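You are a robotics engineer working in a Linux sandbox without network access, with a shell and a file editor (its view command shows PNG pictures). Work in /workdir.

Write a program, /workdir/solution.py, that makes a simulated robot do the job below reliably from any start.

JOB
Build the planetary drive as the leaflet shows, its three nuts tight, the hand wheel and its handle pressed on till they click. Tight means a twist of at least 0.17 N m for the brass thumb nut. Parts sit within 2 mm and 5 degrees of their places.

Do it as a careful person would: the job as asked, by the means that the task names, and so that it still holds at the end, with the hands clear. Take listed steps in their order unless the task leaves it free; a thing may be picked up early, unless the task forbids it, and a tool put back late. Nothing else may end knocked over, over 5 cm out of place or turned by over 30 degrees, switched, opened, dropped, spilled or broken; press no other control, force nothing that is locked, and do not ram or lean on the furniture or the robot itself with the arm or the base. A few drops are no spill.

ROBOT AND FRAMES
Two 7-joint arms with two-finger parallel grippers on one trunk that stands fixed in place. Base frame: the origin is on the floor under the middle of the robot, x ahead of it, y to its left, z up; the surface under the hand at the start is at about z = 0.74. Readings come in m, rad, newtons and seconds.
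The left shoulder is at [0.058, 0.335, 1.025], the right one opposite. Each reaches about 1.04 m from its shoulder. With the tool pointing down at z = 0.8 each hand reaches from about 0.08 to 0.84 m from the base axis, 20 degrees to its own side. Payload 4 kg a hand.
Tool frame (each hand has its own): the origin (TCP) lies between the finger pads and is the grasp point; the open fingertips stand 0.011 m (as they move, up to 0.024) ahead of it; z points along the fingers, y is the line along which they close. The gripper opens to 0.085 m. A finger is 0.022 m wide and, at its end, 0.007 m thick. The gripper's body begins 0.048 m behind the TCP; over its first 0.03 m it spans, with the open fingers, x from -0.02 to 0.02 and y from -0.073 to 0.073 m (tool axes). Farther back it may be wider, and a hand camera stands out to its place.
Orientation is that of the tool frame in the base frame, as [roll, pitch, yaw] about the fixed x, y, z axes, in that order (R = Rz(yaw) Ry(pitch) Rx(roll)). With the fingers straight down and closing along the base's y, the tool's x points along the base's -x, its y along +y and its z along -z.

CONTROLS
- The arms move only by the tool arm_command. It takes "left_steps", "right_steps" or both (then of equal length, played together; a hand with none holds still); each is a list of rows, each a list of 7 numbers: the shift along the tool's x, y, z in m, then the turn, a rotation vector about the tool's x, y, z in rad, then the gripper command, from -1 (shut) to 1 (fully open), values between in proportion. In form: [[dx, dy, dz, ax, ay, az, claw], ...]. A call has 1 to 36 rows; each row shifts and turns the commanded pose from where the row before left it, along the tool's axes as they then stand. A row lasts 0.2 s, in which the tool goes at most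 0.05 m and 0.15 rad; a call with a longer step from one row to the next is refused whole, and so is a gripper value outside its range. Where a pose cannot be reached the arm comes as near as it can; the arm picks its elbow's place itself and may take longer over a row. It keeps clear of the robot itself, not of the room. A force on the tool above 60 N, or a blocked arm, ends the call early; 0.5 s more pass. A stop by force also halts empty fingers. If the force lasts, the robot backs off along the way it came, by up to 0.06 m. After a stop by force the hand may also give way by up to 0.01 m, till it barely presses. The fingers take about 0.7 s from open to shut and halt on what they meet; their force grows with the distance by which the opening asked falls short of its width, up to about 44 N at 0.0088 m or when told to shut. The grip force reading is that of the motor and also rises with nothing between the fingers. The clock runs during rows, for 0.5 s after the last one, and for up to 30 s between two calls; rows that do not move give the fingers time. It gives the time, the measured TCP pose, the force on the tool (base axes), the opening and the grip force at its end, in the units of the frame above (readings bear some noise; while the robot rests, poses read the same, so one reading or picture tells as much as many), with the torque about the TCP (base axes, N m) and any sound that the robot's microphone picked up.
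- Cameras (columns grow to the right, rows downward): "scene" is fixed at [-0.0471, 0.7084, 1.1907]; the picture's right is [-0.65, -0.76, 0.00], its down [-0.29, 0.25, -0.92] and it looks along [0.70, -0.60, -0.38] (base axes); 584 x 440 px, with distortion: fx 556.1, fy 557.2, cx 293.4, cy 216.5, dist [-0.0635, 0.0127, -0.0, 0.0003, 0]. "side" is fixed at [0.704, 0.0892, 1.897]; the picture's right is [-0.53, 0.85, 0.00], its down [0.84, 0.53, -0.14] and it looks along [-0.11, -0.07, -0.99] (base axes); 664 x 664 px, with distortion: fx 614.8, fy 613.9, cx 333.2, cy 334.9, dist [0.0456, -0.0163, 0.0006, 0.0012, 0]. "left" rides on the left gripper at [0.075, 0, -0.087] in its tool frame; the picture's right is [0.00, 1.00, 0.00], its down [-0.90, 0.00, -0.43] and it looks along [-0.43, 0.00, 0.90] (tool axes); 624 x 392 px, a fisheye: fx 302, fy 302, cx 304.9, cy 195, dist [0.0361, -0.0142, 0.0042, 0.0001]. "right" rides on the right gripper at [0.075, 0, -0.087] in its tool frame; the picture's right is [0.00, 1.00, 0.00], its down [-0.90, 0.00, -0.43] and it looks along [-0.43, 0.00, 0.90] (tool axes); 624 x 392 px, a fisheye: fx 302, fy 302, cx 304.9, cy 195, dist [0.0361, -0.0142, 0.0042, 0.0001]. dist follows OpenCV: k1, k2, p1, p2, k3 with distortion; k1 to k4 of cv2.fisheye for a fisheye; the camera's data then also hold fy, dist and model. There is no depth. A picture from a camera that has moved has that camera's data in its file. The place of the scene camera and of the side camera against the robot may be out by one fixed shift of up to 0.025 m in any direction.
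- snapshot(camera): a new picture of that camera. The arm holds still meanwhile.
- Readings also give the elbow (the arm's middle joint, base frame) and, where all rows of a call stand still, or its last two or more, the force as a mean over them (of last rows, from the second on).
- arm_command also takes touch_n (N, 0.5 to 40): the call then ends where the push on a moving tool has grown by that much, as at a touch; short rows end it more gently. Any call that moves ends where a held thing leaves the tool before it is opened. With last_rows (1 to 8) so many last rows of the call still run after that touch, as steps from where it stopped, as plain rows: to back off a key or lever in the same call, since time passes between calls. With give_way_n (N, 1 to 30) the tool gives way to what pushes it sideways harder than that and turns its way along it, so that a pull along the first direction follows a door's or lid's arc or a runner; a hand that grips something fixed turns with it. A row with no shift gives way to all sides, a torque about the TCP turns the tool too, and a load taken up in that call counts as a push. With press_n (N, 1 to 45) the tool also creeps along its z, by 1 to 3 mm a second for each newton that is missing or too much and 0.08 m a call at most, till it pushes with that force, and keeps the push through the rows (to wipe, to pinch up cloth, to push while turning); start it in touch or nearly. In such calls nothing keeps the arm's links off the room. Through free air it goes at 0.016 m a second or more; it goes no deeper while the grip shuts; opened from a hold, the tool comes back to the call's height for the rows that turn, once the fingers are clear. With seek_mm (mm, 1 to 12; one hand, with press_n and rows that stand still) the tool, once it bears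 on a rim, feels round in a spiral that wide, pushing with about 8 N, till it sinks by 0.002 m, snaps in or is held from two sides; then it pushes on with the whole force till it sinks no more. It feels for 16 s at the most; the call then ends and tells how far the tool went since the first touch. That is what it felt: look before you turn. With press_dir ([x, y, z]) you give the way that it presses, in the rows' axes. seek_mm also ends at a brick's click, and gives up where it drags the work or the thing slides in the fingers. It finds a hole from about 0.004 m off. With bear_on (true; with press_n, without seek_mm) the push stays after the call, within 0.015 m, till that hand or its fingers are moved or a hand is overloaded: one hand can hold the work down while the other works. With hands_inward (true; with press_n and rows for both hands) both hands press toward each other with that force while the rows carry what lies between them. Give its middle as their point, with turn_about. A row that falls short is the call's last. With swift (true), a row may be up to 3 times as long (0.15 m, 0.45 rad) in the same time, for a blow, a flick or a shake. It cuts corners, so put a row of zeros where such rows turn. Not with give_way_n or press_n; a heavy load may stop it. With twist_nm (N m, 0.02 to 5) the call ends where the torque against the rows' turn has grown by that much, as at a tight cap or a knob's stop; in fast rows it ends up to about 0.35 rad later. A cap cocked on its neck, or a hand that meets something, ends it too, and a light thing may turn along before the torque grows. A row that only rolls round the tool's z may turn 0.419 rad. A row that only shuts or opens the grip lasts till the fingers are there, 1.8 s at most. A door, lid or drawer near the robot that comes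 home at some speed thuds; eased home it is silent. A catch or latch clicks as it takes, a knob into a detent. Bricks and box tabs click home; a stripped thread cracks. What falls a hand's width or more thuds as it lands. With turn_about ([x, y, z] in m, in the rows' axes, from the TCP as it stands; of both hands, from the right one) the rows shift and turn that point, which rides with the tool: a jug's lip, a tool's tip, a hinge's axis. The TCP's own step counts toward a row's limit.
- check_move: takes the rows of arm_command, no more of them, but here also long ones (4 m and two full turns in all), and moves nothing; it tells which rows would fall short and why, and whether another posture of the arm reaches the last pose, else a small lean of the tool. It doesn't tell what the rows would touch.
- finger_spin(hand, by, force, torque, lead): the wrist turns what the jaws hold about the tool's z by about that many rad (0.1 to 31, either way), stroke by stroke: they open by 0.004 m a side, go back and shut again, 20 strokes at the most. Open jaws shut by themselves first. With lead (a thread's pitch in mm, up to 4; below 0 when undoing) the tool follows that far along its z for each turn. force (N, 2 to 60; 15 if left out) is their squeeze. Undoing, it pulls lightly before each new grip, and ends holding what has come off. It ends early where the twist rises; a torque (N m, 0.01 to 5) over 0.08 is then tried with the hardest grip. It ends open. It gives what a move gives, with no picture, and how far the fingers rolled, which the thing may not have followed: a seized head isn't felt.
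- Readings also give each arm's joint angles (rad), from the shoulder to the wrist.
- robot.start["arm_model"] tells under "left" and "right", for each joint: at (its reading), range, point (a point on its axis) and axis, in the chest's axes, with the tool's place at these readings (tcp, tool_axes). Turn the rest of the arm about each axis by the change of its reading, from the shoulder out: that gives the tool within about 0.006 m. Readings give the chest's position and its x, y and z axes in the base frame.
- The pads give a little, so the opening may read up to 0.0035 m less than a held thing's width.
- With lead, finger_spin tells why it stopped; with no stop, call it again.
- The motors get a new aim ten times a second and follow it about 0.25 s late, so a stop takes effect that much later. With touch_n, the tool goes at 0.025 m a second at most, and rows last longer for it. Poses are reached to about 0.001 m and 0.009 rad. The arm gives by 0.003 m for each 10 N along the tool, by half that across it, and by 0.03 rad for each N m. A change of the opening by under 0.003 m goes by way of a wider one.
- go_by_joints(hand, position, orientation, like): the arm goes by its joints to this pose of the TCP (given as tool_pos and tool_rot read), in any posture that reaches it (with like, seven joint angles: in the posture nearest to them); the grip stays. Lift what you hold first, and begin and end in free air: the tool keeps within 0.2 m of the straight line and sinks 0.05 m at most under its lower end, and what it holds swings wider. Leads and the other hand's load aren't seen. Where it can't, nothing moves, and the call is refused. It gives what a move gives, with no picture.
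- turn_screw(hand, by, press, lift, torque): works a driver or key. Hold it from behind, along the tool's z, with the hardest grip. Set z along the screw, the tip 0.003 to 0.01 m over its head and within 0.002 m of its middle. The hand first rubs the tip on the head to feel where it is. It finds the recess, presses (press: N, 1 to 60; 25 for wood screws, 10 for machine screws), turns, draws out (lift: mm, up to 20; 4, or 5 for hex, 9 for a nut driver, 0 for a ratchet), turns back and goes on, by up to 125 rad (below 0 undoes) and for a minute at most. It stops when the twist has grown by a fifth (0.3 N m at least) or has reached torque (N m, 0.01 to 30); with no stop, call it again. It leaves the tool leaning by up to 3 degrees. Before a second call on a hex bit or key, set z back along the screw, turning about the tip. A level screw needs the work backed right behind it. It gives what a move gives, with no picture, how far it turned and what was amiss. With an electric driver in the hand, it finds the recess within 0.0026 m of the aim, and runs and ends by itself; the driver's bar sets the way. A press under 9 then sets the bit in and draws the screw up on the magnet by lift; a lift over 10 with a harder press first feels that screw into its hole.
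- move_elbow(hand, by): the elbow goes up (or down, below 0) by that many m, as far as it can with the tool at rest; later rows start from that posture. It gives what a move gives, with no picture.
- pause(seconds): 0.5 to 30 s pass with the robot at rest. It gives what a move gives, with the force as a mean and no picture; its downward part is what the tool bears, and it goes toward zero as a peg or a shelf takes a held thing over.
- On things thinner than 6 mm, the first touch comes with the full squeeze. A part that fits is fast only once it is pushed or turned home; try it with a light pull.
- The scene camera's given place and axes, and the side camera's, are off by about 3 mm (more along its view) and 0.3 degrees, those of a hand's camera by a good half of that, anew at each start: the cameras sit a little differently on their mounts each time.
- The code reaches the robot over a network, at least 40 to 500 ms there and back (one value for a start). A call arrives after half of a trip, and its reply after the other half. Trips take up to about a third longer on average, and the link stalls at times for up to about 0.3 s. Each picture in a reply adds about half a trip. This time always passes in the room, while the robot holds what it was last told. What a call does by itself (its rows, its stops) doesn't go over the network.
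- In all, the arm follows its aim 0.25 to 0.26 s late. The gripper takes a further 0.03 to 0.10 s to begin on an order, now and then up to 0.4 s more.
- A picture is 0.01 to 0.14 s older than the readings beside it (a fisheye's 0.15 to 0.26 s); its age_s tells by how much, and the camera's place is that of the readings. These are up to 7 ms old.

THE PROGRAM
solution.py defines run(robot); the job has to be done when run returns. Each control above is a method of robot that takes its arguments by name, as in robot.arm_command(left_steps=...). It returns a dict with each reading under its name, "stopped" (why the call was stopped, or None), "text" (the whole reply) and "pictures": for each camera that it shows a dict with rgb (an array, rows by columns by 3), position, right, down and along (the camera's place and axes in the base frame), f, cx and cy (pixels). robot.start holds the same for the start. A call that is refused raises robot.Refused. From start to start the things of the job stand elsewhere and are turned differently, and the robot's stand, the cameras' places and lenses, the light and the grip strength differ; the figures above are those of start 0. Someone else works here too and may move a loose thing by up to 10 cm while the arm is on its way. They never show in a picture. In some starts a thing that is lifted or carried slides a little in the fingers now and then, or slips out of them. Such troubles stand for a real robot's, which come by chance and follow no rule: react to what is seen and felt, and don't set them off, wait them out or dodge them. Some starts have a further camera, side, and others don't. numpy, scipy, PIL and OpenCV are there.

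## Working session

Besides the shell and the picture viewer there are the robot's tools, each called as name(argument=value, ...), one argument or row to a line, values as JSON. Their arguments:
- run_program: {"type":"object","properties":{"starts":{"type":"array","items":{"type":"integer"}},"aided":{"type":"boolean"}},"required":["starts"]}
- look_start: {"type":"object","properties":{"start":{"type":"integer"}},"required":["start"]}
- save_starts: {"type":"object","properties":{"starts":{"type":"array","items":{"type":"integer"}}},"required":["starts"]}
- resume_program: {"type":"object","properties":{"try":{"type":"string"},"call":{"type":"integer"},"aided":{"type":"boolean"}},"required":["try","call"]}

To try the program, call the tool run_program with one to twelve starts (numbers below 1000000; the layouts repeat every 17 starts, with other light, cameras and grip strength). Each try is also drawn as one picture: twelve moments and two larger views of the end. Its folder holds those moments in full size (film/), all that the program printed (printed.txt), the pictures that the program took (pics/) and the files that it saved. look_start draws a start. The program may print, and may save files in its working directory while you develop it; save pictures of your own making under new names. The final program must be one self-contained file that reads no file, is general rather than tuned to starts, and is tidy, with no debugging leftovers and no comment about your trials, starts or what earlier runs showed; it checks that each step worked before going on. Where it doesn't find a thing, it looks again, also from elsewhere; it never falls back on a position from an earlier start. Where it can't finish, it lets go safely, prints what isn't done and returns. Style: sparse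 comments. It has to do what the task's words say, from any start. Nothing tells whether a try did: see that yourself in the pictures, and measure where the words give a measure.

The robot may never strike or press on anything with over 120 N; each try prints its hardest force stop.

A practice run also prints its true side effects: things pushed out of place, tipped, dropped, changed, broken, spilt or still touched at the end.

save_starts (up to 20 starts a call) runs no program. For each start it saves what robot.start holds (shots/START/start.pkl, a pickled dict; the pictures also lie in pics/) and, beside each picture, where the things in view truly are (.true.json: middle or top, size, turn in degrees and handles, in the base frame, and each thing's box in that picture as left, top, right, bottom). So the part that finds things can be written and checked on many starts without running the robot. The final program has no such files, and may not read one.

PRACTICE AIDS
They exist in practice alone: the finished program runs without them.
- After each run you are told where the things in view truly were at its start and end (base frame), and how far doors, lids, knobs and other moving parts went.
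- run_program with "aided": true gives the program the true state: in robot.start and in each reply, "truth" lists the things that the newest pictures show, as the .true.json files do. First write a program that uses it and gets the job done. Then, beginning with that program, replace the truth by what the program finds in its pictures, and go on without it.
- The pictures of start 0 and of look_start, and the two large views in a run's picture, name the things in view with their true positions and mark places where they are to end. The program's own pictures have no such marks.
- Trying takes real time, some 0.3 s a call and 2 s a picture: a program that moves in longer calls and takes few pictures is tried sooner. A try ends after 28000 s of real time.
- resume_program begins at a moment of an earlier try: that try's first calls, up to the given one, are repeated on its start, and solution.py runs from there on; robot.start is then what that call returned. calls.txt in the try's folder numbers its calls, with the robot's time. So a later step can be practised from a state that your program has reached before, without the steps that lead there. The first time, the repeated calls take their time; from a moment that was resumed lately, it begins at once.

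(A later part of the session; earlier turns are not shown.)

run_program(
  starts=[321,322,323,324,325,326,327,328,329,330,331,332],
)

```text
start 321: the program ran to its end; ended at 1121 s after 675 calls; force stops 0; side effects: none; picture: runs/056_start321/film.png
truly, at the start (base frame, m): ball bearing middle [0.359, -0.061, 0.744], turned -145.0 degrees; ball bearing middle [0.692, -0.405, 0.744], turned 11.0 degrees; pulley carrier middle [0.567, 0.333, 0.758], turned 125.0 degrees; sun carrier middle [0.664, -0.111, 0.761], turned -170.0 degrees; ring gear middle [0.578, 0.175, 0.752], turned -90.0 degrees; planet gear middle [0.453, 0.147, 0.749], turned -164.0 degrees; planet gear middle [0.529, -0.281, 0.749], turned 70.0 degrees; planet gear middle [0.429, -0.049, 0.749], turned 176.0 degrees; ring gear middle [0.73, 0.191, 0.752], turned -80.0 degrees; planet gear middle [0.97, -0.208, 0.749], turned -113.0 degrees; planet gear middle [0.523, -0.148, 0.749], turned -105.0 degrees; planet gear middle [0.754, -0.049, 0.749], turned -69.0 degrees; sun gear middle [0.705, -0.227, 0.765], turned -77.0 degrees; bearing bridge middle [0.755, 0.373, 0.746], turned -61.0 degrees; brass thumb nut middle [0.74, 0.046, 0.747], turned -36.0 degrees; brass thumb nut middle [0.751, -0.374, 0.747], turned 144.0 degrees
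truly, at the end (base frame, m): ball bearing middle [0.616, -0.01, 0.827], turned -145.0 degrees; ball bearing middle [0.615, -0.01, 0.753], turned 12.0 degrees; pulley carrier middle [0.619, -0.004, 0.769], turned 150.0 degrees; sun carrier middle [0.608, -0.011, 0.791], turned -89.0 degrees; ring gear middle [0.623, -0.011, 0.783], turned -90.0 degrees; planet gear middle [0.63, -0.036, 0.779], turned 135.0 degrees; planet gear middle [0.63, 0.016, 0.804], turned 46.0 degrees; planet gear middle [0.585, -0.01, 0.779], turned 134.0 degrees; ring gear middle [0.624, -0.01, 0.808], turned -90.0 degrees; planet gear middle [0.631, -0.036, 0.804], turned -166.0 degrees; planet gear middle [0.63, 0.016, 0.779], turned -132.0 degrees; planet gear middle [0.585, -0.011, 0.804], turned -18.0 degrees; sun gear middle [0.616, -0.01, 0.82], turned -26.0 degrees; bearing bridge middle [0.631, -0.011, 0.827], turned -90.0 degrees; brass thumb nut middle [0.677, -0.01, 0.835], turned -53.0 degrees; brass thumb nut middle [0.584, 0.044, 0.835], turned 116.0 degrees
ring: the ring is not where it was
The drive is built.

start 322: the program ran to its end; ended at 1081 s after 591 calls; force stops 0; side effects: none; picture: runs/056_start322/film.png
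truly, at the start (base frame, m): ball bearing middle [0.507, -0.092, 0.744], turned -141.0 degrees; ball bearing middle [0.723, -0.243, 0.744], turned -65.0 degrees; pulley carrier middle [0.559, 0.502, 0.758], turned 113.0 degrees; sun carrier middle [0.682, -0.064, 0.761], turned 10.0 degrees; ring gear middle [0.492, 0.292, 0.752], turned -34.0 degrees; planet gear middle [0.499, 0.109, 0.749], turned 72.0 degrees; planet gear middle [0.779, -0.036, 0.749], turned -55.0 degrees; planet gear middle [0.605, -0.026, 0.749], turned 96.0 degrees; ring gear middle [0.702, 0.267, 0.752], turned 124.0 degrees; planet gear middle [0.415, -0.197, 0.749], turned 139.0 degrees; planet gear middle [0.569, -0.098, 0.749], turned -38.0 degrees; planet gear middle [0.398, -0.114, 0.749], turned -136.0 degrees; sun gear middle [0.819, -0.262, 0.765], turned 63.0 degrees; bearing bridge middle [0.87, 0.414, 0.746], turned -93.0 degrees; brass thumb nut middle [0.732, 0.145, 0.747], turned -112.0 degrees; brass thumb nut middle [0.587, -0.32, 0.747], turned -122.0 degrees
truly, at the end (base frame, m): ball bearing middle [0.616, 0.09, 0.827], turned -139.0 degrees; ball bearing middle [0.615, 0.09, 0.753], turned -64.0 degrees; pulley carrier middle [0.619, 0.084, 0.769], turned 30.0 degrees; sun carrier middle [0.619, 0.084, 0.791], turned 32.0 degrees; ring gear middle [0.611, 0.097, 0.808], turned 30.0 degrees; planet gear middle [0.63, 0.117, 0.779], turned 45.0 degrees; planet gear middle [0.631, 0.065, 0.804], turned -18.0 degrees; planet gear middle [0.629, 0.117, 0.804], turned 131.0 degrees; ring gear middle [0.61, 0.083, 0.783], turned 150.0 degrees; planet gear middle [0.586, 0.089, 0.804], turned 134.0 degrees; planet gear middle [0.63, 0.065, 0.779], turned -46.0 degrees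; planet gear middle [0.585, 0.09, 0.779], turned -166.0 degrees; sun gear middle [0.616, 0.091, 0.82], turned 68.0 degrees; bearing bridge middle [0.631, 0.09, 0.827], turned -90.0 degrees; brass thumb nut middle [0.677, 0.09, 0.835], turned -130.0 degrees; brass thumb nut middle [0.584, 0.144, 0.835], turned -127.0 degrees
The drive is built.

start 323: the program ran to its end; ended at 1369 s after 810 calls; force stops 0; side effects: none; picture: runs/056_start323/film.png
truly, at the start (base frame, m): ball bearing middle [0.509, -0.032, 0.744], turned 148.0 degrees; ball bearing middle [0.714, -0.407, 0.744], turned -123.0 degrees; pulley carrier middle [0.525, 0.461, 0.758], turned 170.0 degrees; sun carrier middle [0.763, -0.18, 0.761], turned 162.0 degrees; ring gear middle [0.53, 0.214, 0.752], turned -14.0 degrees; planet gear middle [0.553, -0.172, 0.749], turned 59.0 degrees; planet gear middle [0.497, 0.077, 0.749], turned 150.0 degrees; planet gear middle [0.507, -0.287, 0.749], turned 26.0 degrees; ring gear middle [0.726, 0.253, 0.752], turned -69.0 degrees; planet gear middle [0.559, 0.098, 0.749], turned -92.0 degrees; planet gear middle [0.794, 0.051, 0.749], turned 85.0 degrees; planet gear middle [0.568, -0.364, 0.749], turned -60.0 degrees; sun gear middle [0.636, -0.25, 0.765], turned -54.0 degrees; bearing bridge middle [0.66, 0.44, 0.746], turned 94.0 degrees; brass thumb nut middle [0.93, -0.317, 0.747], turned 83.0 degrees; brass thumb nut middle [0.84, -0.241, 0.747], turned -47.0 degrees
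truly, at the end (base frame, m): ball bearing middle [0.666, 0.04, 0.827], turned 148.0 degrees; ball bearing middle [0.665, 0.04, 0.753], turned -121.0 degrees; pulley carrier middle [0.669, 0.047, 0.769], turned 151.0 degrees; sun carrier middle [0.669, 0.047, 0.791], turned 151.0 degrees; ring gear middle [0.674, 0.041, 0.808], turned -90.0 degrees; planet gear middle [0.68, 0.015, 0.779], turned 15.0 degrees; planet gear middle [0.635, 0.04, 0.779], turned 134.0 degrees; planet gear middle [0.635, 0.04, 0.804], turned 45.0 degrees; ring gear middle [0.674, 0.041, 0.783], turned -90.0 degrees; planet gear middle [0.68, 0.067, 0.779], turned -107.0 degrees; planet gear middle [0.68, 0.015, 0.804], turned 105.0 degrees; planet gear middle [0.68, 0.067, 0.804], turned -104.0 degrees; sun gear middle [0.666, 0.04, 0.82], turned -58.0 degrees; bearing bridge middle [0.658, 0.054, 0.827], turned 30.0 degrees; brass thumb nut middle [0.634, -0.014, 0.835], turned -85.0 degrees; brass thumb nut middle [0.634, 0.094, 0.835], turned -39.0 degrees
planet: the planet does not mesh
nut: the right hand was stopped: stopped in row 8 (right hand): the held thing left the tool; the commanded pose is now the measured one
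The drive is built.

start 324: the program ran to its end; ended at 1218 s after 663 calls; force stops 0; side effects: none; picture: runs/056_start324/film.png
truly, at the start (base frame, m): ball bearing middle [0.734, -0.114, 0.744], turned -53.0 degrees; ball bearing middle [0.31, -0.272, 0.744], turned -156.0 degrees; pulley carrier middle [0.513, 0.395, 0.758], turned 99.0 degrees; sun carrier middle [0.714, 0.002, 0.761], turned -137.0 degrees; ring gear middle [0.516, 0.198, 0.752], turned 117.0 degrees; planet gear middle [0.8, -0.314, 0.749], turned -35.0 degrees; planet gear middle [0.797, -0.072, 0.749], turned 168.0 degrees; planet gear middle [0.569, -0.217, 0.749], turned -111.0 degrees; ring gear middle [0.729, 0.186, 0.752], turned -102.0 degrees; planet gear middle [0.48, -0.018, 0.749], turned 116.0 degrees; planet gear middle [0.503, -0.163, 0.749], turned 71.0 degrees; planet gear middle [0.706, -0.393, 0.749], turned 117.0 degrees; sun gear middle [0.679, -0.144, 0.765], turned 158.0 degrees; bearing bridge middle [0.816, 0.367, 0.746], turned -72.0 degrees; brass thumb nut middle [0.375, -0.273, 0.747], turned 55.0 degrees; brass thumb nut middle [0.918, -0.31, 0.747], turned 64.0 degrees
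truly, at the end (base frame, m): ball bearing middle [0.615, -0.01, 0.827], turned -48.0 degrees; ball bearing middle [0.615, -0.01, 0.753], turned -154.0 degrees; pulley carrier middle [0.619, -0.017, 0.769], turned 30.0 degrees; sun carrier middle [0.608, -0.01, 0.791], turned -90.0 degrees; ring gear middle [0.61, -0.017, 0.808], turned 150.0 degrees; planet gear middle [0.585, -0.01, 0.804], turned 45.0 degrees; planet gear middle [0.631, -0.036, 0.804], turned 133.0 degrees; planet gear middle [0.63, -0.036, 0.779], turned 167.0 degrees; ring gear middle [0.624, -0.01, 0.783], turned -90.0 degrees; planet gear middle [0.63, 0.016, 0.779], turned 107.0 degrees; planet gear middle [0.586, -0.01, 0.779], turned 46.0 degrees; planet gear middle [0.63, 0.016, 0.804], turned 137.0 degrees; sun gear middle [0.616, -0.01, 0.82], turned -178.0 degrees; bearing bridge middle [0.631, -0.01, 0.827], turned -90.0 degrees; brass thumb nut middle [0.584, 0.044, 0.835], turned 80.0 degrees; brass thumb nut middle [0.584, -0.063, 0.835], turned 26.0 degrees
planet: the planet is not where it was
nut: the right hand was stopped: stopped in row 2 (right hand): the held thing left the tool; the commanded pose is now the measured one
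The drive is built.

start 325: the program ran to its end; ended at 1209 s after 712 calls; force stops 0; side effects: none; picture: runs/056_start325/film.png
truly, at the start (base frame, m): ball bearing middle [0.589, -0.197, 0.744], turned 8.0 degrees; ball bearing middle [0.733, -0.199, 0.744], turned -12.0 degrees; pulley carrier middle [0.625, 0.461, 0.758], turned 67.0 degrees; sun carrier middle [0.528, 0.057, 0.761], turned -144.0 degrees; ring gear middle [0.501, 0.264, 0.752], turned 156.0 degrees; planet gear middle [0.645, -0.142, 0.749], turned -173.0 degrees; planet gear middle [0.538, -0.025, 0.749], turned 86.0 degrees; planet gear middle [0.807, -0.026, 0.749], turned 60.0 degrees; ring gear middle [0.735, 0.263, 0.752], turned 74.0 degrees; planet gear middle [0.762, 0.088, 0.749], turned 151.0 degrees; planet gear middle [0.822, 0.085, 0.749], turned -78.0 degrees; planet gear middle [0.633, -0.061, 0.749], turned -55.0 degrees; sun gear middle [0.745, -0.124, 0.765], turned 4.0 degrees; bearing bridge middle [0.768, 0.426, 0.746], turned -93.0 degrees; brass thumb nut middle [0.929, -0.266, 0.747], turned -153.0 degrees; brass thumb nut middle [0.496, -0.097, 0.747], turned 145.0 degrees
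truly, at the end (base frame, m): ball bearing middle [0.665, 0.04, 0.827], turned 31.0 degrees; ball bearing middle [0.665, 0.04, 0.753], turned -13.0 degrees; pulley carrier middle [0.669, 0.034, 0.769], turned 29.0 degrees; sun carrier middle [0.658, 0.04, 0.791], turned -90.0 degrees; ring gear middle [0.661, 0.032, 0.783], turned 150.0 degrees; planet gear middle [0.68, 0.066, 0.804], turned 166.0 degrees; planet gear middle [0.681, 0.066, 0.779], turned 77.0 degrees; planet gear middle [0.68, 0.014, 0.804], turned 104.0 degrees; ring gear middle [0.66, 0.048, 0.808], turned 30.0 degrees; planet gear middle [0.68, 0.014, 0.779], turned 166.0 degrees; planet gear middle [0.635, 0.04, 0.804], turned -47.0 degrees; planet gear middle [0.636, 0.04, 0.779], turned -73.0 degrees; sun gear middle [0.665, 0.04, 0.82], turned 31.0 degrees; bearing bridge middle [0.681, 0.04, 0.827], turned -90.0 degrees; brass thumb nut middle [0.634, -0.014, 0.835], turned 176.0 degrees; brass thumb nut middle [0.727, 0.04, 0.835], turned 115.0 degrees
nut: the nut is not where it was
The drive is built.

start 326: the program ran to its end; ended at 1187 s after 639 calls; force stops 0; side effects: none; picture: runs/056_start326/film.png
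truly, at the start (base frame, m): ball bearing middle [0.488, -0.233, 0.744], turned -73.0 degrees; ball bearing middle [0.691, -0.114, 0.744], turned -151.0 degrees; pulley carrier middle [0.469, 0.441, 0.758], turned -80.0 degrees; sun carrier middle [0.454, -0.147, 0.761], turned 131.0 degrees; ring gear middle [0.471, 0.241, 0.752], turned 171.0 degrees; planet gear middle [0.724, 0.037, 0.749], turned -167.0 degrees; planet gear middle [0.491, 0.02, 0.749], turned -65.0 degrees; planet gear middle [0.375, -0.3, 0.749], turned -173.0 degrees; ring gear middle [0.65, 0.177, 0.752], turned -20.0 degrees; planet gear middle [0.649, -0.294, 0.749], turned 13.0 degrees; planet gear middle [0.467, -0.331, 0.749], turned -174.0 degrees; planet gear middle [0.59, -0.374, 0.749], turned -106.0 degrees; sun gear middle [0.711, -0.188, 0.765], turned -26.0 degrees; bearing bridge middle [0.892, 0.294, 0.746], turned -37.0 degrees; brass thumb nut middle [0.571, -0.319, 0.747], turned 46.0 degrees; brass thumb nut middle [0.706, -0.306, 0.747], turned -36.0 degrees
truly, at the end (base frame, m): ball bearing middle [0.616, -0.009, 0.827], turned -79.0 degrees; ball bearing middle [0.615, -0.009, 0.753], turned -151.0 degrees; pulley carrier middle [0.607, -0.009, 0.769], turned -91.0 degrees; sun carrier middle [0.619, -0.003, 0.791], turned 150.0 degrees; ring gear middle [0.611, -0.017, 0.783], turned 150.0 degrees; planet gear middle [0.585, -0.009, 0.779], turned -164.0 degrees; planet gear middle [0.63, 0.016, 0.779], turned -104.0 degrees; planet gear middle [0.63, -0.035, 0.804], turned 164.0 degrees; ring gear middle [0.611, -0.002, 0.808], turned 30.0 degrees; planet gear middle [0.585, -0.01, 0.804], turned -16.0 degrees; planet gear middle [0.63, 0.017, 0.804],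 turned 165.0 degrees; planet gear middle [0.63, -0.035, 0.779], turned -104.0 degrees; sun gear middle [0.616, -0.009, 0.82], turned 1.0 degrees; bearing bridge middle [0.608, 0.004, 0.827], turned 30.0 degrees; brass thumb nut middle [0.677, -0.01, 0.835], turned 22.0 degrees; brass thumb nut middle [0.584, 0.044, 0.835], turned -7.0 degrees
The drive is built.

start 327: the program ran to its end; ended at 1100 s after 627 calls; force stops 0; side effects: none; picture: runs/056_start327/film.png
truly, at the start (base frame, m): ball bearing middle [0.362, -0.08, 0.744], turned -177.0 degrees; ball bearing middle [0.411, -0.202, 0.744], turned 69.0 degrees; pulley carrier middle [0.47, 0.373, 0.758], turned 141.0 degrees; sun carrier middle [0.682, -0.037, 0.761], turned 88.0 degrees; ring gear middle [0.463, 0.222, 0.752], turned -42.0 degrees; planet gear middle [0.588, -0.078, 0.749], turned -110.0 degrees; planet gear middle [0.733, 0.14, 0.749], turned -113.0 degrees; planet gear middle [0.606, -0.233, 0.749], turned -71.0 degrees; ring gear middle [0.669, 0.295, 0.752], turned -95.0 degrees; planet gear middle [0.428, 0.06, 0.749], turned 149.0 degrees; planet gear middle [0.6, -0.015, 0.749], turned -72.0 degrees; planet gear middle [0.759, -0.131, 0.749], turned -164.0 degrees; sun gear middle [0.587, -0.171, 0.765], turned 177.0 degrees; bearing bridge middle [0.689, 0.461, 0.746], turned -170.0 degrees; brass thumb nut middle [0.673, -0.149, 0.747], turned -166.0 degrees; brass thumb nut middle [0.474, -0.357, 0.747], turned 169.0 degrees
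truly, at the end (base frame, m): ball bearing middle [0.616, 0.091, 0.827], turned -176.0 degrees; ball bearing middle [0.615, 0.091, 0.753], turned 71.0 degrees; pulley carrier middle [0.619, 0.097, 0.769], turned 149.0 degrees; sun carrier middle [0.619, 0.097, 0.791], turned 149.0 degrees; ring gear middle [0.623, 0.09, 0.808], turned -90.0 degrees; planet gear middle [0.585, 0.091, 0.779], turned -163.0 degrees; planet gear middle [0.63, 0.065, 0.779], turned -133.0 degrees; planet gear middle [0.585, 0.091, 0.804], turned -73.0 degrees; ring gear middle [0.624, 0.09, 0.783], turned -90.0 degrees; planet gear middle [0.63, 0.116, 0.779], turned 45.0 degrees; planet gear middle [0.63, 0.116, 0.804], turned -43.0 degrees; planet gear middle [0.63, 0.064, 0.804], turned -135.0 degrees; sun gear middle [0.616, 0.091, 0.82], turned -150.0 degrees; bearing bridge middle [0.608, 0.077, 0.827], turned 150.0 degrees; brass thumb nut middle [0.584, 0.144, 0.835], turned 178.0 degrees; brass thumb nut middle [0.584, 0.037, 0.835], turned 173.0 degrees
ring: the left hand was stopped: stopped in row 3 (left hand): the held thing left the tool; the commanded pose is now the measured one
handle: the right hand was stopped: stopped in row 10 (right hand): the held thing left the tool; the commanded pose is now the measured one
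The drive is built.

start 328: the program ran to its end; ended at 1132 s after 631 calls; force stops 0; side effects: none; picture: runs/056_start328/film.png
truly, at the start (base frame, m): ball bearing middle [0.568, -0.121, 0.744], turned -93.0 degrees; ball bearing middle [0.412, -0.041, 0.744], turned -52.0 degrees; pulley carrier middle [0.407, 0.164, 0.758], turned 31.0 degrees; sun carrier middle [0.423, -0.257, 0.761], turned -152.0 degrees; ring gear middle [0.757, 0.361, 0.752], turned -1.0 degrees; planet gear middle [0.557, 0.158, 0.749], turned 178.0 degrees; planet gear middle [0.499, 0.069, 0.749], turned 104.0 degrees; planet gear middle [0.594, -0.397, 0.749], turned 25.0 degrees; ring gear middle [0.727, 0.162, 0.752], turned 82.0 degrees; planet gear middle [0.736, -0.045, 0.749], turned -28.0 degrees; planet gear middle [0.476, -0.096, 0.749], turned 134.0 degrees; planet gear middle [0.738, -0.166, 0.749], turned -59.0 degrees; sun gear middle [0.59, -0.314, 0.765], turned 14.0 degrees; bearing bridge middle [0.574, 0.34, 0.746], turned 33.0 degrees; brass thumb nut middle [0.792, -0.096, 0.747], turned 75.0 degrees; brass thumb nut middle [0.717, -0.307, 0.747], turned 78.0 degrees
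truly, at the end (base frame, m): ball bearing middle [0.615, -0.01, 0.753], turned -94.0 degrees; ball bearing middle [0.615, -0.01, 0.827], turned -48.0 degrees; pulley carrier middle [0.619, -0.016, 0.769], turned 31.0 degrees; sun carrier middle [0.607, -0.01, 0.791], turned -90.0 degrees; ring gear middle [0.611, -0.003, 0.808], turned 30.0 degrees; planet gear middle [0.63, -0.036, 0.779], turned 134.0 degrees; planet gear middle [0.585, -0.01, 0.779], turned 165.0 degrees; planet gear middle [0.585, -0.01, 0.804], turned 18.0 degrees; ring gear middle [0.611, -0.003, 0.783], turned 30.0 degrees; planet gear middle [0.63, -0.036, 0.804], turned 16.0 degrees; planet gear middle [0.63, 0.017, 0.779], turned 133.0 degrees; planet gear middle [0.63, 0.016, 0.804], turned -15.0 degrees; sun gear middle [0.615, -0.01, 0.82], turned -32.0 degrees; bearing bridge middle [0.607, 0.003, 0.827], turned 30.0 degrees; brass thumb nut middle [0.584, -0.064, 0.835], turned 54.0 degrees; brass thumb nut middle [0.677, -0.01, 0.835], turned 59.0 degrees
planet: the planet does not mesh
The drive is built.

start 329: the program ran to its end; ended at 1301 s after 627 calls; force stops 0; side effects: none; picture: runs/056_start329/film.png
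truly, at the start (base frame, m): ball bearing middle [0.429, -0.006, 0.744], turned -155.0 degrees; ball bearing middle [0.944, -0.108, 0.744], turned 54.0 degrees; pulley carrier middle [0.433, 0.336, 0.758], turned 92.0 degrees; sun carrier middle [0.706, -0.3, 0.761], turned 160.0 degrees; ring gear middle [0.384, 0.134, 0.752], turned -74.0 degrees; planet gear middle [0.663, -0.035, 0.749], turned -77.0 degrees; planet gear middle [0.585, -0.231, 0.749], turned 159.0 degrees; planet gear middle [0.615, -0.339, 0.749], turned -117.0 degrees; ring gear middle [0.659, 0.286, 0.752], turned 82.0 degrees; planet gear middle [0.55, -0.105, 0.749], turned 135.0 degrees; planet gear middle [0.713, -0.145, 0.749], turned 104.0 degrees; planet gear middle [0.712, -0.2, 0.749], turned -89.0 degrees; sun gear middle [0.742, -0.057, 0.765], turned -51.0 degrees; bearing bridge middle [0.773, 0.504, 0.746], turned -50.0 degrees; brass thumb nut middle [0.38, -0.085, 0.747], turned 89.0 degrees; brass thumb nut middle [0.785, 0.009, 0.747], turned 134.0 degrees
truly, at the end (base frame, m): ball bearing middle [0.615, 0.14, 0.753], turned -138.0 degrees; ball bearing middle [0.616, 0.14, 0.827], turned 17.0 degrees; pulley carrier middle [0.619, 0.133, 0.769], turned 31.0 degrees; sun carrier middle [0.619, 0.147, 0.791], turned 149.0 degrees; ring gear middle [0.624, 0.14, 0.783], turned -90.0 degrees; planet gear middle [0.585, 0.14, 0.779], turned -105.0 degrees; planet gear middle [0.63, 0.166, 0.804], turned -165.0 degrees; planet gear middle [0.63, 0.114, 0.804], turned -75.0 degrees; ring gear middle [0.611, 0.147, 0.808], turned 30.0 degrees; planet gear middle [0.63, 0.166, 0.779], turned 136.0 degrees; planet gear middle [0.585, 0.14, 0.804], turned 76.0 degrees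; planet gear middle [0.63, 0.114, 0.779], turned -44.0 degrees; sun gear middle [0.615, 0.14, 0.82], turned -61.0 degrees; bearing bridge middle [0.631, 0.14, 0.827], turned -90.0 degrees; brass thumb nut middle [0.584, 0.194, 0.835], turned 72.0 degrees; brass thumb nut middle [0.584, 0.086, 0.835], turned 117.0 degrees
bearing: the right hand was stopped: stopped in row 1 (right hand): the held thing left the tool; the commanded pose is now the measured one
handle: the handle is not where it was
The drive is built.

start 330: the program ran to its end; ended at 1146 s after 591 calls; force stops 0; side effects: none; picture: runs/056_start330/film.png
truly, at the start (base frame, m): ball bearing middle [0.586, -0.054, 0.744], turned 90.0 degrees; ball bearing middle [0.931, -0.174, 0.744], turned 14.0 degrees; pulley carrier middle [0.615, 0.471, 0.758], turned -165.0 degrees; sun carrier middle [0.482, 0.052, 0.761], turned 18.0 degrees; ring gear middle [0.529, 0.227, 0.752], turned 128.0 degrees; planet gear middle [0.725, 0.12, 0.749], turned 170.0 degrees; planet gear middle [0.673, -0.066, 0.749], turned 172.0 degrees; planet gear middle [0.6, -0.181, 0.749], turned -67.0 degrees; ring gear middle [0.701, 0.292, 0.752], turned -91.0 degrees; planet gear middle [0.532, -0.153, 0.749], turned 7.0 degrees; planet gear middle [0.853, -0.344, 0.749], turned 31.0 degrees; planet gear middle [0.673, -0.004, 0.749], turned 15.0 degrees; sun gear middle [0.549, -0.314, 0.765], turned 66.0 degrees; bearing bridge middle [0.798, 0.449, 0.746], turned 159.0 degrees; brass thumb nut middle [0.72, 0.069, 0.747], turned -115.0 degrees; brass thumb nut middle [0.74, 0.02, 0.747], turned -170.0 degrees
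truly, at the end (base frame, m): ball bearing middle [0.615, 0.09, 0.753], turned 85.0 degrees; ball bearing middle [0.615, 0.09, 0.827], turned 167.0 degrees; pulley carrier middle [0.618, 0.096, 0.769], turned 151.0 degrees; sun carrier middle [0.619, 0.083, 0.791], turned 30.0 degrees; ring gear middle [0.611, 0.082, 0.808], turned 150.0 degrees; planet gear middle [0.63, 0.064, 0.779], turned 165.0 degrees; planet gear middle [0.63, 0.116, 0.804], turned -134.0 degrees; planet gear middle [0.585, 0.09, 0.804], turned -72.0 degrees; ring gear middle [0.623, 0.089, 0.783], turned -90.0 degrees; planet gear middle [0.629, 0.116, 0.779], turned -16.0 degrees; planet gear middle [0.63, 0.064, 0.804], turned 76.0 degrees; planet gear middle [0.585, 0.089, 0.779], turned 16.0 degrees; sun gear middle [0.615, 0.09, 0.82], turned 57.0 degrees; bearing bridge middle [0.607, 0.076, 0.827], turned 150.0 degrees; brass thumb nut middle [0.677, 0.09, 0.835], turned -134.0 degrees; brass thumb nut middle [0.584, 0.144, 0.835], turned 171.0 degrees
bearing: the bearing is not where it was
bearing: the right hand was stopped: stopped in row 7 (right hand): the held thing left the tool; the commanded pose is now the measured one
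The drive is built.

start 331: the program ran to its end; ended at 1391 s after 661 calls; force stops 0; side effects: none; picture: runs/056_start331/film.png
truly, at the start (base frame, m): ball bearing middle [0.584, -0.332, 0.744], turned 16.0 degrees; ball bearing middle [0.574, -0.069, 0.744], turned -28.0 degrees; pulley carrier middle [0.61, 0.496, 0.758], turned 173.0 degrees; sun carrier middle [0.795, 0.051, 0.761], turned 167.0 degrees; ring gear middle [0.586, 0.323, 0.752], turned 22.0 degrees; planet gear middle [0.764, -0.144, 0.749], turned 136.0 degrees; planet gear middle [0.46, -0.035, 0.749], turned -169.0 degrees; planet gear middle [0.915, -0.234, 0.749], turned 58.0 degrees; ring gear middle [0.771, 0.356, 0.752], turned 73.0 degrees; planet gear middle [0.425, -0.183, 0.749], turned 59.0 degrees; planet gear middle [0.848, 0.235, 0.749], turned -159.0 degrees; planet gear middle [0.771, -0.041, 0.749], turned 120.0 degrees; sun gear middle [0.659, -0.284, 0.765], turned 158.0 degrees; bearing bridge middle [0.84, 0.52, 0.746], turned -172.0 degrees; brass thumb nut middle [0.453, -0.118, 0.747], turned -3.0 degrees; brass thumb nut middle [0.564, 0.07, 0.747], turned 153.0 degrees
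truly, at the end (base frame, m): ball bearing middle [0.665, 0.141, 0.827], turned 107.0 degrees; ball bearing middle [0.665, 0.141, 0.753], turned -37.0 degrees; pulley carrier middle [0.668, 0.147, 0.769], turned 151.0 degrees; sun carrier middle [0.669, 0.147, 0.791], turned 150.0 degrees; ring gear middle [0.66, 0.148, 0.783], turned 30.0 degrees; planet gear middle [0.68, 0.115, 0.779], turned 164.0 degrees; planet gear middle [0.679, 0.167, 0.779], turned 104.0 degrees; planet gear middle [0.68, 0.115, 0.804], turned 105.0 degrees; ring gear middle [0.661, 0.147, 0.808], turned 30.0 degrees; planet gear middle [0.635, 0.141, 0.779], turned 44.0 degrees; planet gear middle [0.635, 0.141, 0.804], turned -162.0 degrees; planet gear middle [0.68, 0.167, 0.804], turned 134.0 degrees; sun gear middle [0.665, 0.141, 0.82], turned 149.0 degrees; bearing bridge middle [0.657, 0.127, 0.827], turned 150.0 degrees; brass thumb nut middle [0.727, 0.14, 0.835], turned -23.0 degrees; brass thumb nut middle [0.634, 0.194, 0.835], turned 130.0 degrees
planet: the planet does not mesh
The drive is built.

start 332: the program ran to its end; ended at 1378 s after 693 calls; force stops 0; side effects: none; picture: runs/056_start332/film.png
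truly, at the start (base frame, m): ball bearing middle [0.769, -0.14, 0.744], turned -74.0 degrees; ball bearing middle [0.603, -0.252, 0.744], turned -77.0 degrees; pulley carrier middle [0.502, 0.489, 0.758], turned -51.0 degrees; sun carrier middle [0.638, -0.062, 0.761], turned -41.0 degrees; ring gear middle [0.419, 0.228, 0.752], turned 32.0 degrees; planet gear middle [0.478, 0.08, 0.749], turned -120.0 degrees; planet gear middle [0.673, -0.382, 0.749], turned -69.0 degrees; planet gear middle [0.573, -0.157, 0.749], turned -18.0 degrees; ring gear middle [0.691, 0.295, 0.752], turned 105.0 degrees; planet gear middle [0.751, -0.079, 0.749], turned 53.0 degrees; planet gear middle [0.76, -0.015, 0.749], turned 103.0 degrees; planet gear middle [0.721, -0.204, 0.749], turned -152.0 degrees; sun gear middle [0.516, -0.015, 0.765], turned -86.0 degrees; bearing bridge middle [0.755, 0.492, 0.746], turned -68.0 degrees; brass thumb nut middle [0.663, -0.167, 0.747], turned 4.0 degrees; brass thumb nut middle [0.422, 0.065, 0.747], turned -10.0 degrees
truly, at the end (base frame, m): ball bearing middle [0.616, 0.091, 0.827], turned -81.0 degrees; ball bearing middle [0.615, 0.09, 0.753], turned -75.0 degrees; pulley carrier middle [0.608, 0.091, 0.769], turned -90.0 degrees; sun carrier middle [0.608, 0.091, 0.791], turned -90.0 degrees; ring gear middle [0.611, 0.097, 0.783], turned 30.0 degrees; planet gear middle [0.63, 0.116, 0.779], turned -135.0 degrees; planet gear middle [0.63, 0.064, 0.779], turned 18.0 degrees; planet gear middle [0.585, 0.09, 0.779], turned -72.0 degrees; ring gear middle [0.61, 0.083, 0.808], turned 150.0 degrees; planet gear middle [0.63, 0.117, 0.804], turned 47.0 degrees; planet gear middle [0.63, 0.064, 0.804], turned 74.0 degrees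; planet gear middle [0.585, 0.09, 0.804], turned -15.0 degrees; sun gear middle [0.615, 0.091, 0.82], turned -59.0 degrees; bearing bridge middle [0.631, 0.091, 0.827], turned -90.0 degrees; brass thumb nut middle [0.584, 0.036, 0.835], turned 16.0 degrees; brass thumb nut middle [0.677, 0.09, 0.835], turned -24.0 degrees
planet: the right hand was stopped: stopped in row 15 (right hand): the held thing left the tool; the commanded pose is now the measured one
bridge: the bridge is not where it was
bearing: the right hand was stopped: stopped in row 8 (right hand): the held thing left the tool; the commanded pose is now the measured one
The drive is built.
```

```bash
cd /workdir; python dev/endcheck2.py 056 2>&1 | tail -13; cp /tmp/a.png /tmp/end056.png; cmp solution.py runs/056_start332/solution.py && echo "solution.py is the tested file"; cat runs/056_*/printed.txt | sed 's/stopped in row.*the held/... the held/; s/; the commanded.*//; s/the \(left\|right\) hand/a hand/' | sort | uniq -c
```

```text
056_start321 (0.59) wheel [ 0.5 -0.6 -0.2] yaw 0.6 (0.48) handle [ 0.5 -0.7  0. ] (0.48) nuts z [0.4 0.5 0.5]
056_start322 (0.56) wheel [ 1.2  0.5 -0.3] yaw 0.5 (0.45) handle [1.4 0.2 0. ] (0.45) nuts z [0.5 0.3 0.3]
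056_start323 (0.56) wheel [ 0.4  0.3 -1.3] yaw 2.8 (0.40) handle [ 1.2 -0.1 -1.1] (0.32) nuts z [-0.9 -0.6 -0.9]
056_start324 (0.55) wheel [ 0.6  0.1 -0.8] yaw 0.5 (0.43) handle [ 0.7 -0.1 -0.1] (0.48) nuts z [-0.2 -0.4 -0. ]
056_start325 (0.57) wheel [-0.   0.2 -0.6] yaw -1.8 (0.48) handle [-0.5  0.1 -0. ] (0.52) nuts z [-0.3 -0.2 -0.1]
056_start326 (0.59) wheel [0.9 0.7 0.4] yaw -1.7 (0.49) handle [0.4 0.6 0.9] (0.50) nuts z [1.3 1.4 1.3]
056_start327 (0.49) wheel [0.9 0.2 0.2] yaw 0.4 (0.38) handle [0.8 0.2 0.7] (0.36) nuts z [0.9 0.8 0.8]
056_start328 (0.50) wheel [-0.2  0.2 -0.3] yaw 0.1 (0.45) handle [-0.1  0.   0.2] (0.49) nuts z [0.7 0.4 0.5]
056_start329 (0.57) wheel [ 0.1  0.3 -0.3] yaw -0.5 (0.54) handle [-0.1  0.2  0.1] (0.54) nuts z [-0.1  0.1 -0. ]
056_start330 (0.60) wheel [ 0.6 -0.4 -0.6] yaw -1.0 (0.55) handle [ 0.3 -0.6 -0.3] (0.53) nuts z [-0.2 -0.1  0.1]
056_start331 (0.61) wheel [-0.3  0.3 -0.2] yaw 2.7 (0.50) handle [0.5 0.3 0. ] (0.50) nuts z [0.3 0.3 0.6]
056_start332 (0.59) wheel [ 0.9  0.8 -0. ] yaw 0.1 (0.50) handle [0.8 0.6 0.3] (0.51) nuts z [0.9 0.8 0.9]
solution.py is the tested file
     12 The drive is built.
      3 bearing: a hand was stopped: ... the held thing left the tool
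      1 bearing: the bearing is not where it was
      1 bridge: the bridge is not where it was
      1 handle: a hand was stopped: ... the held thing left the tool
      1 handle: the handle is not where it was
      2 nut: a hand was stopped: ... the held thing left the tool
      1 nut: the nut is not where it was
      1 planet: a hand was stopped: ... the held thing left the tool
      3 planet: the planet does not mesh
      1 planet: the planet is not where it was
      1 ring: a hand was stopped: ... the held thing left the tool
      1 ring: the ring is not where it was
```

View /tmp/end056.png

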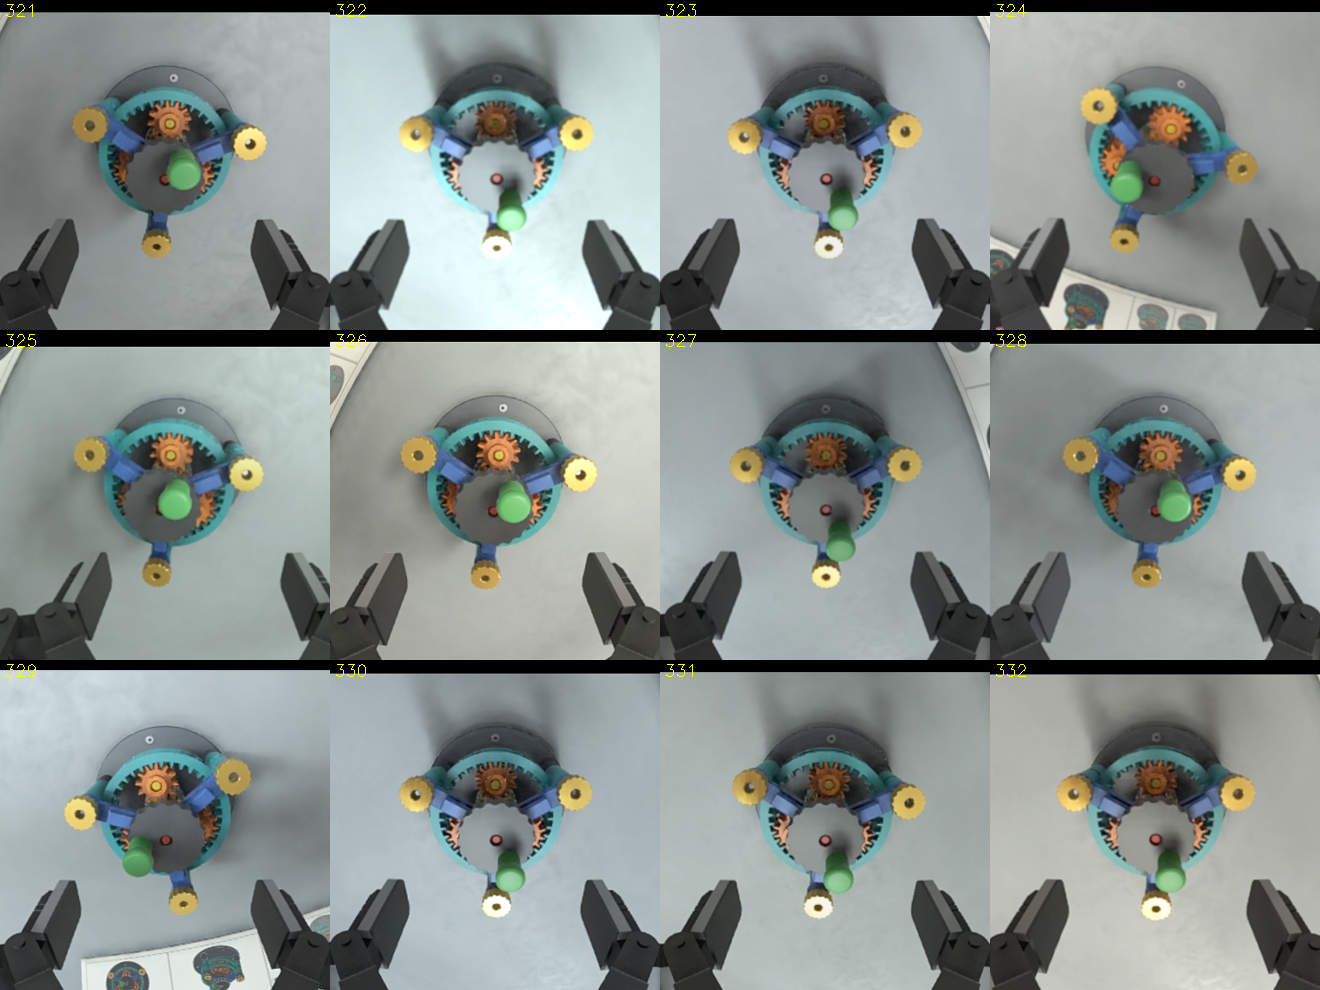

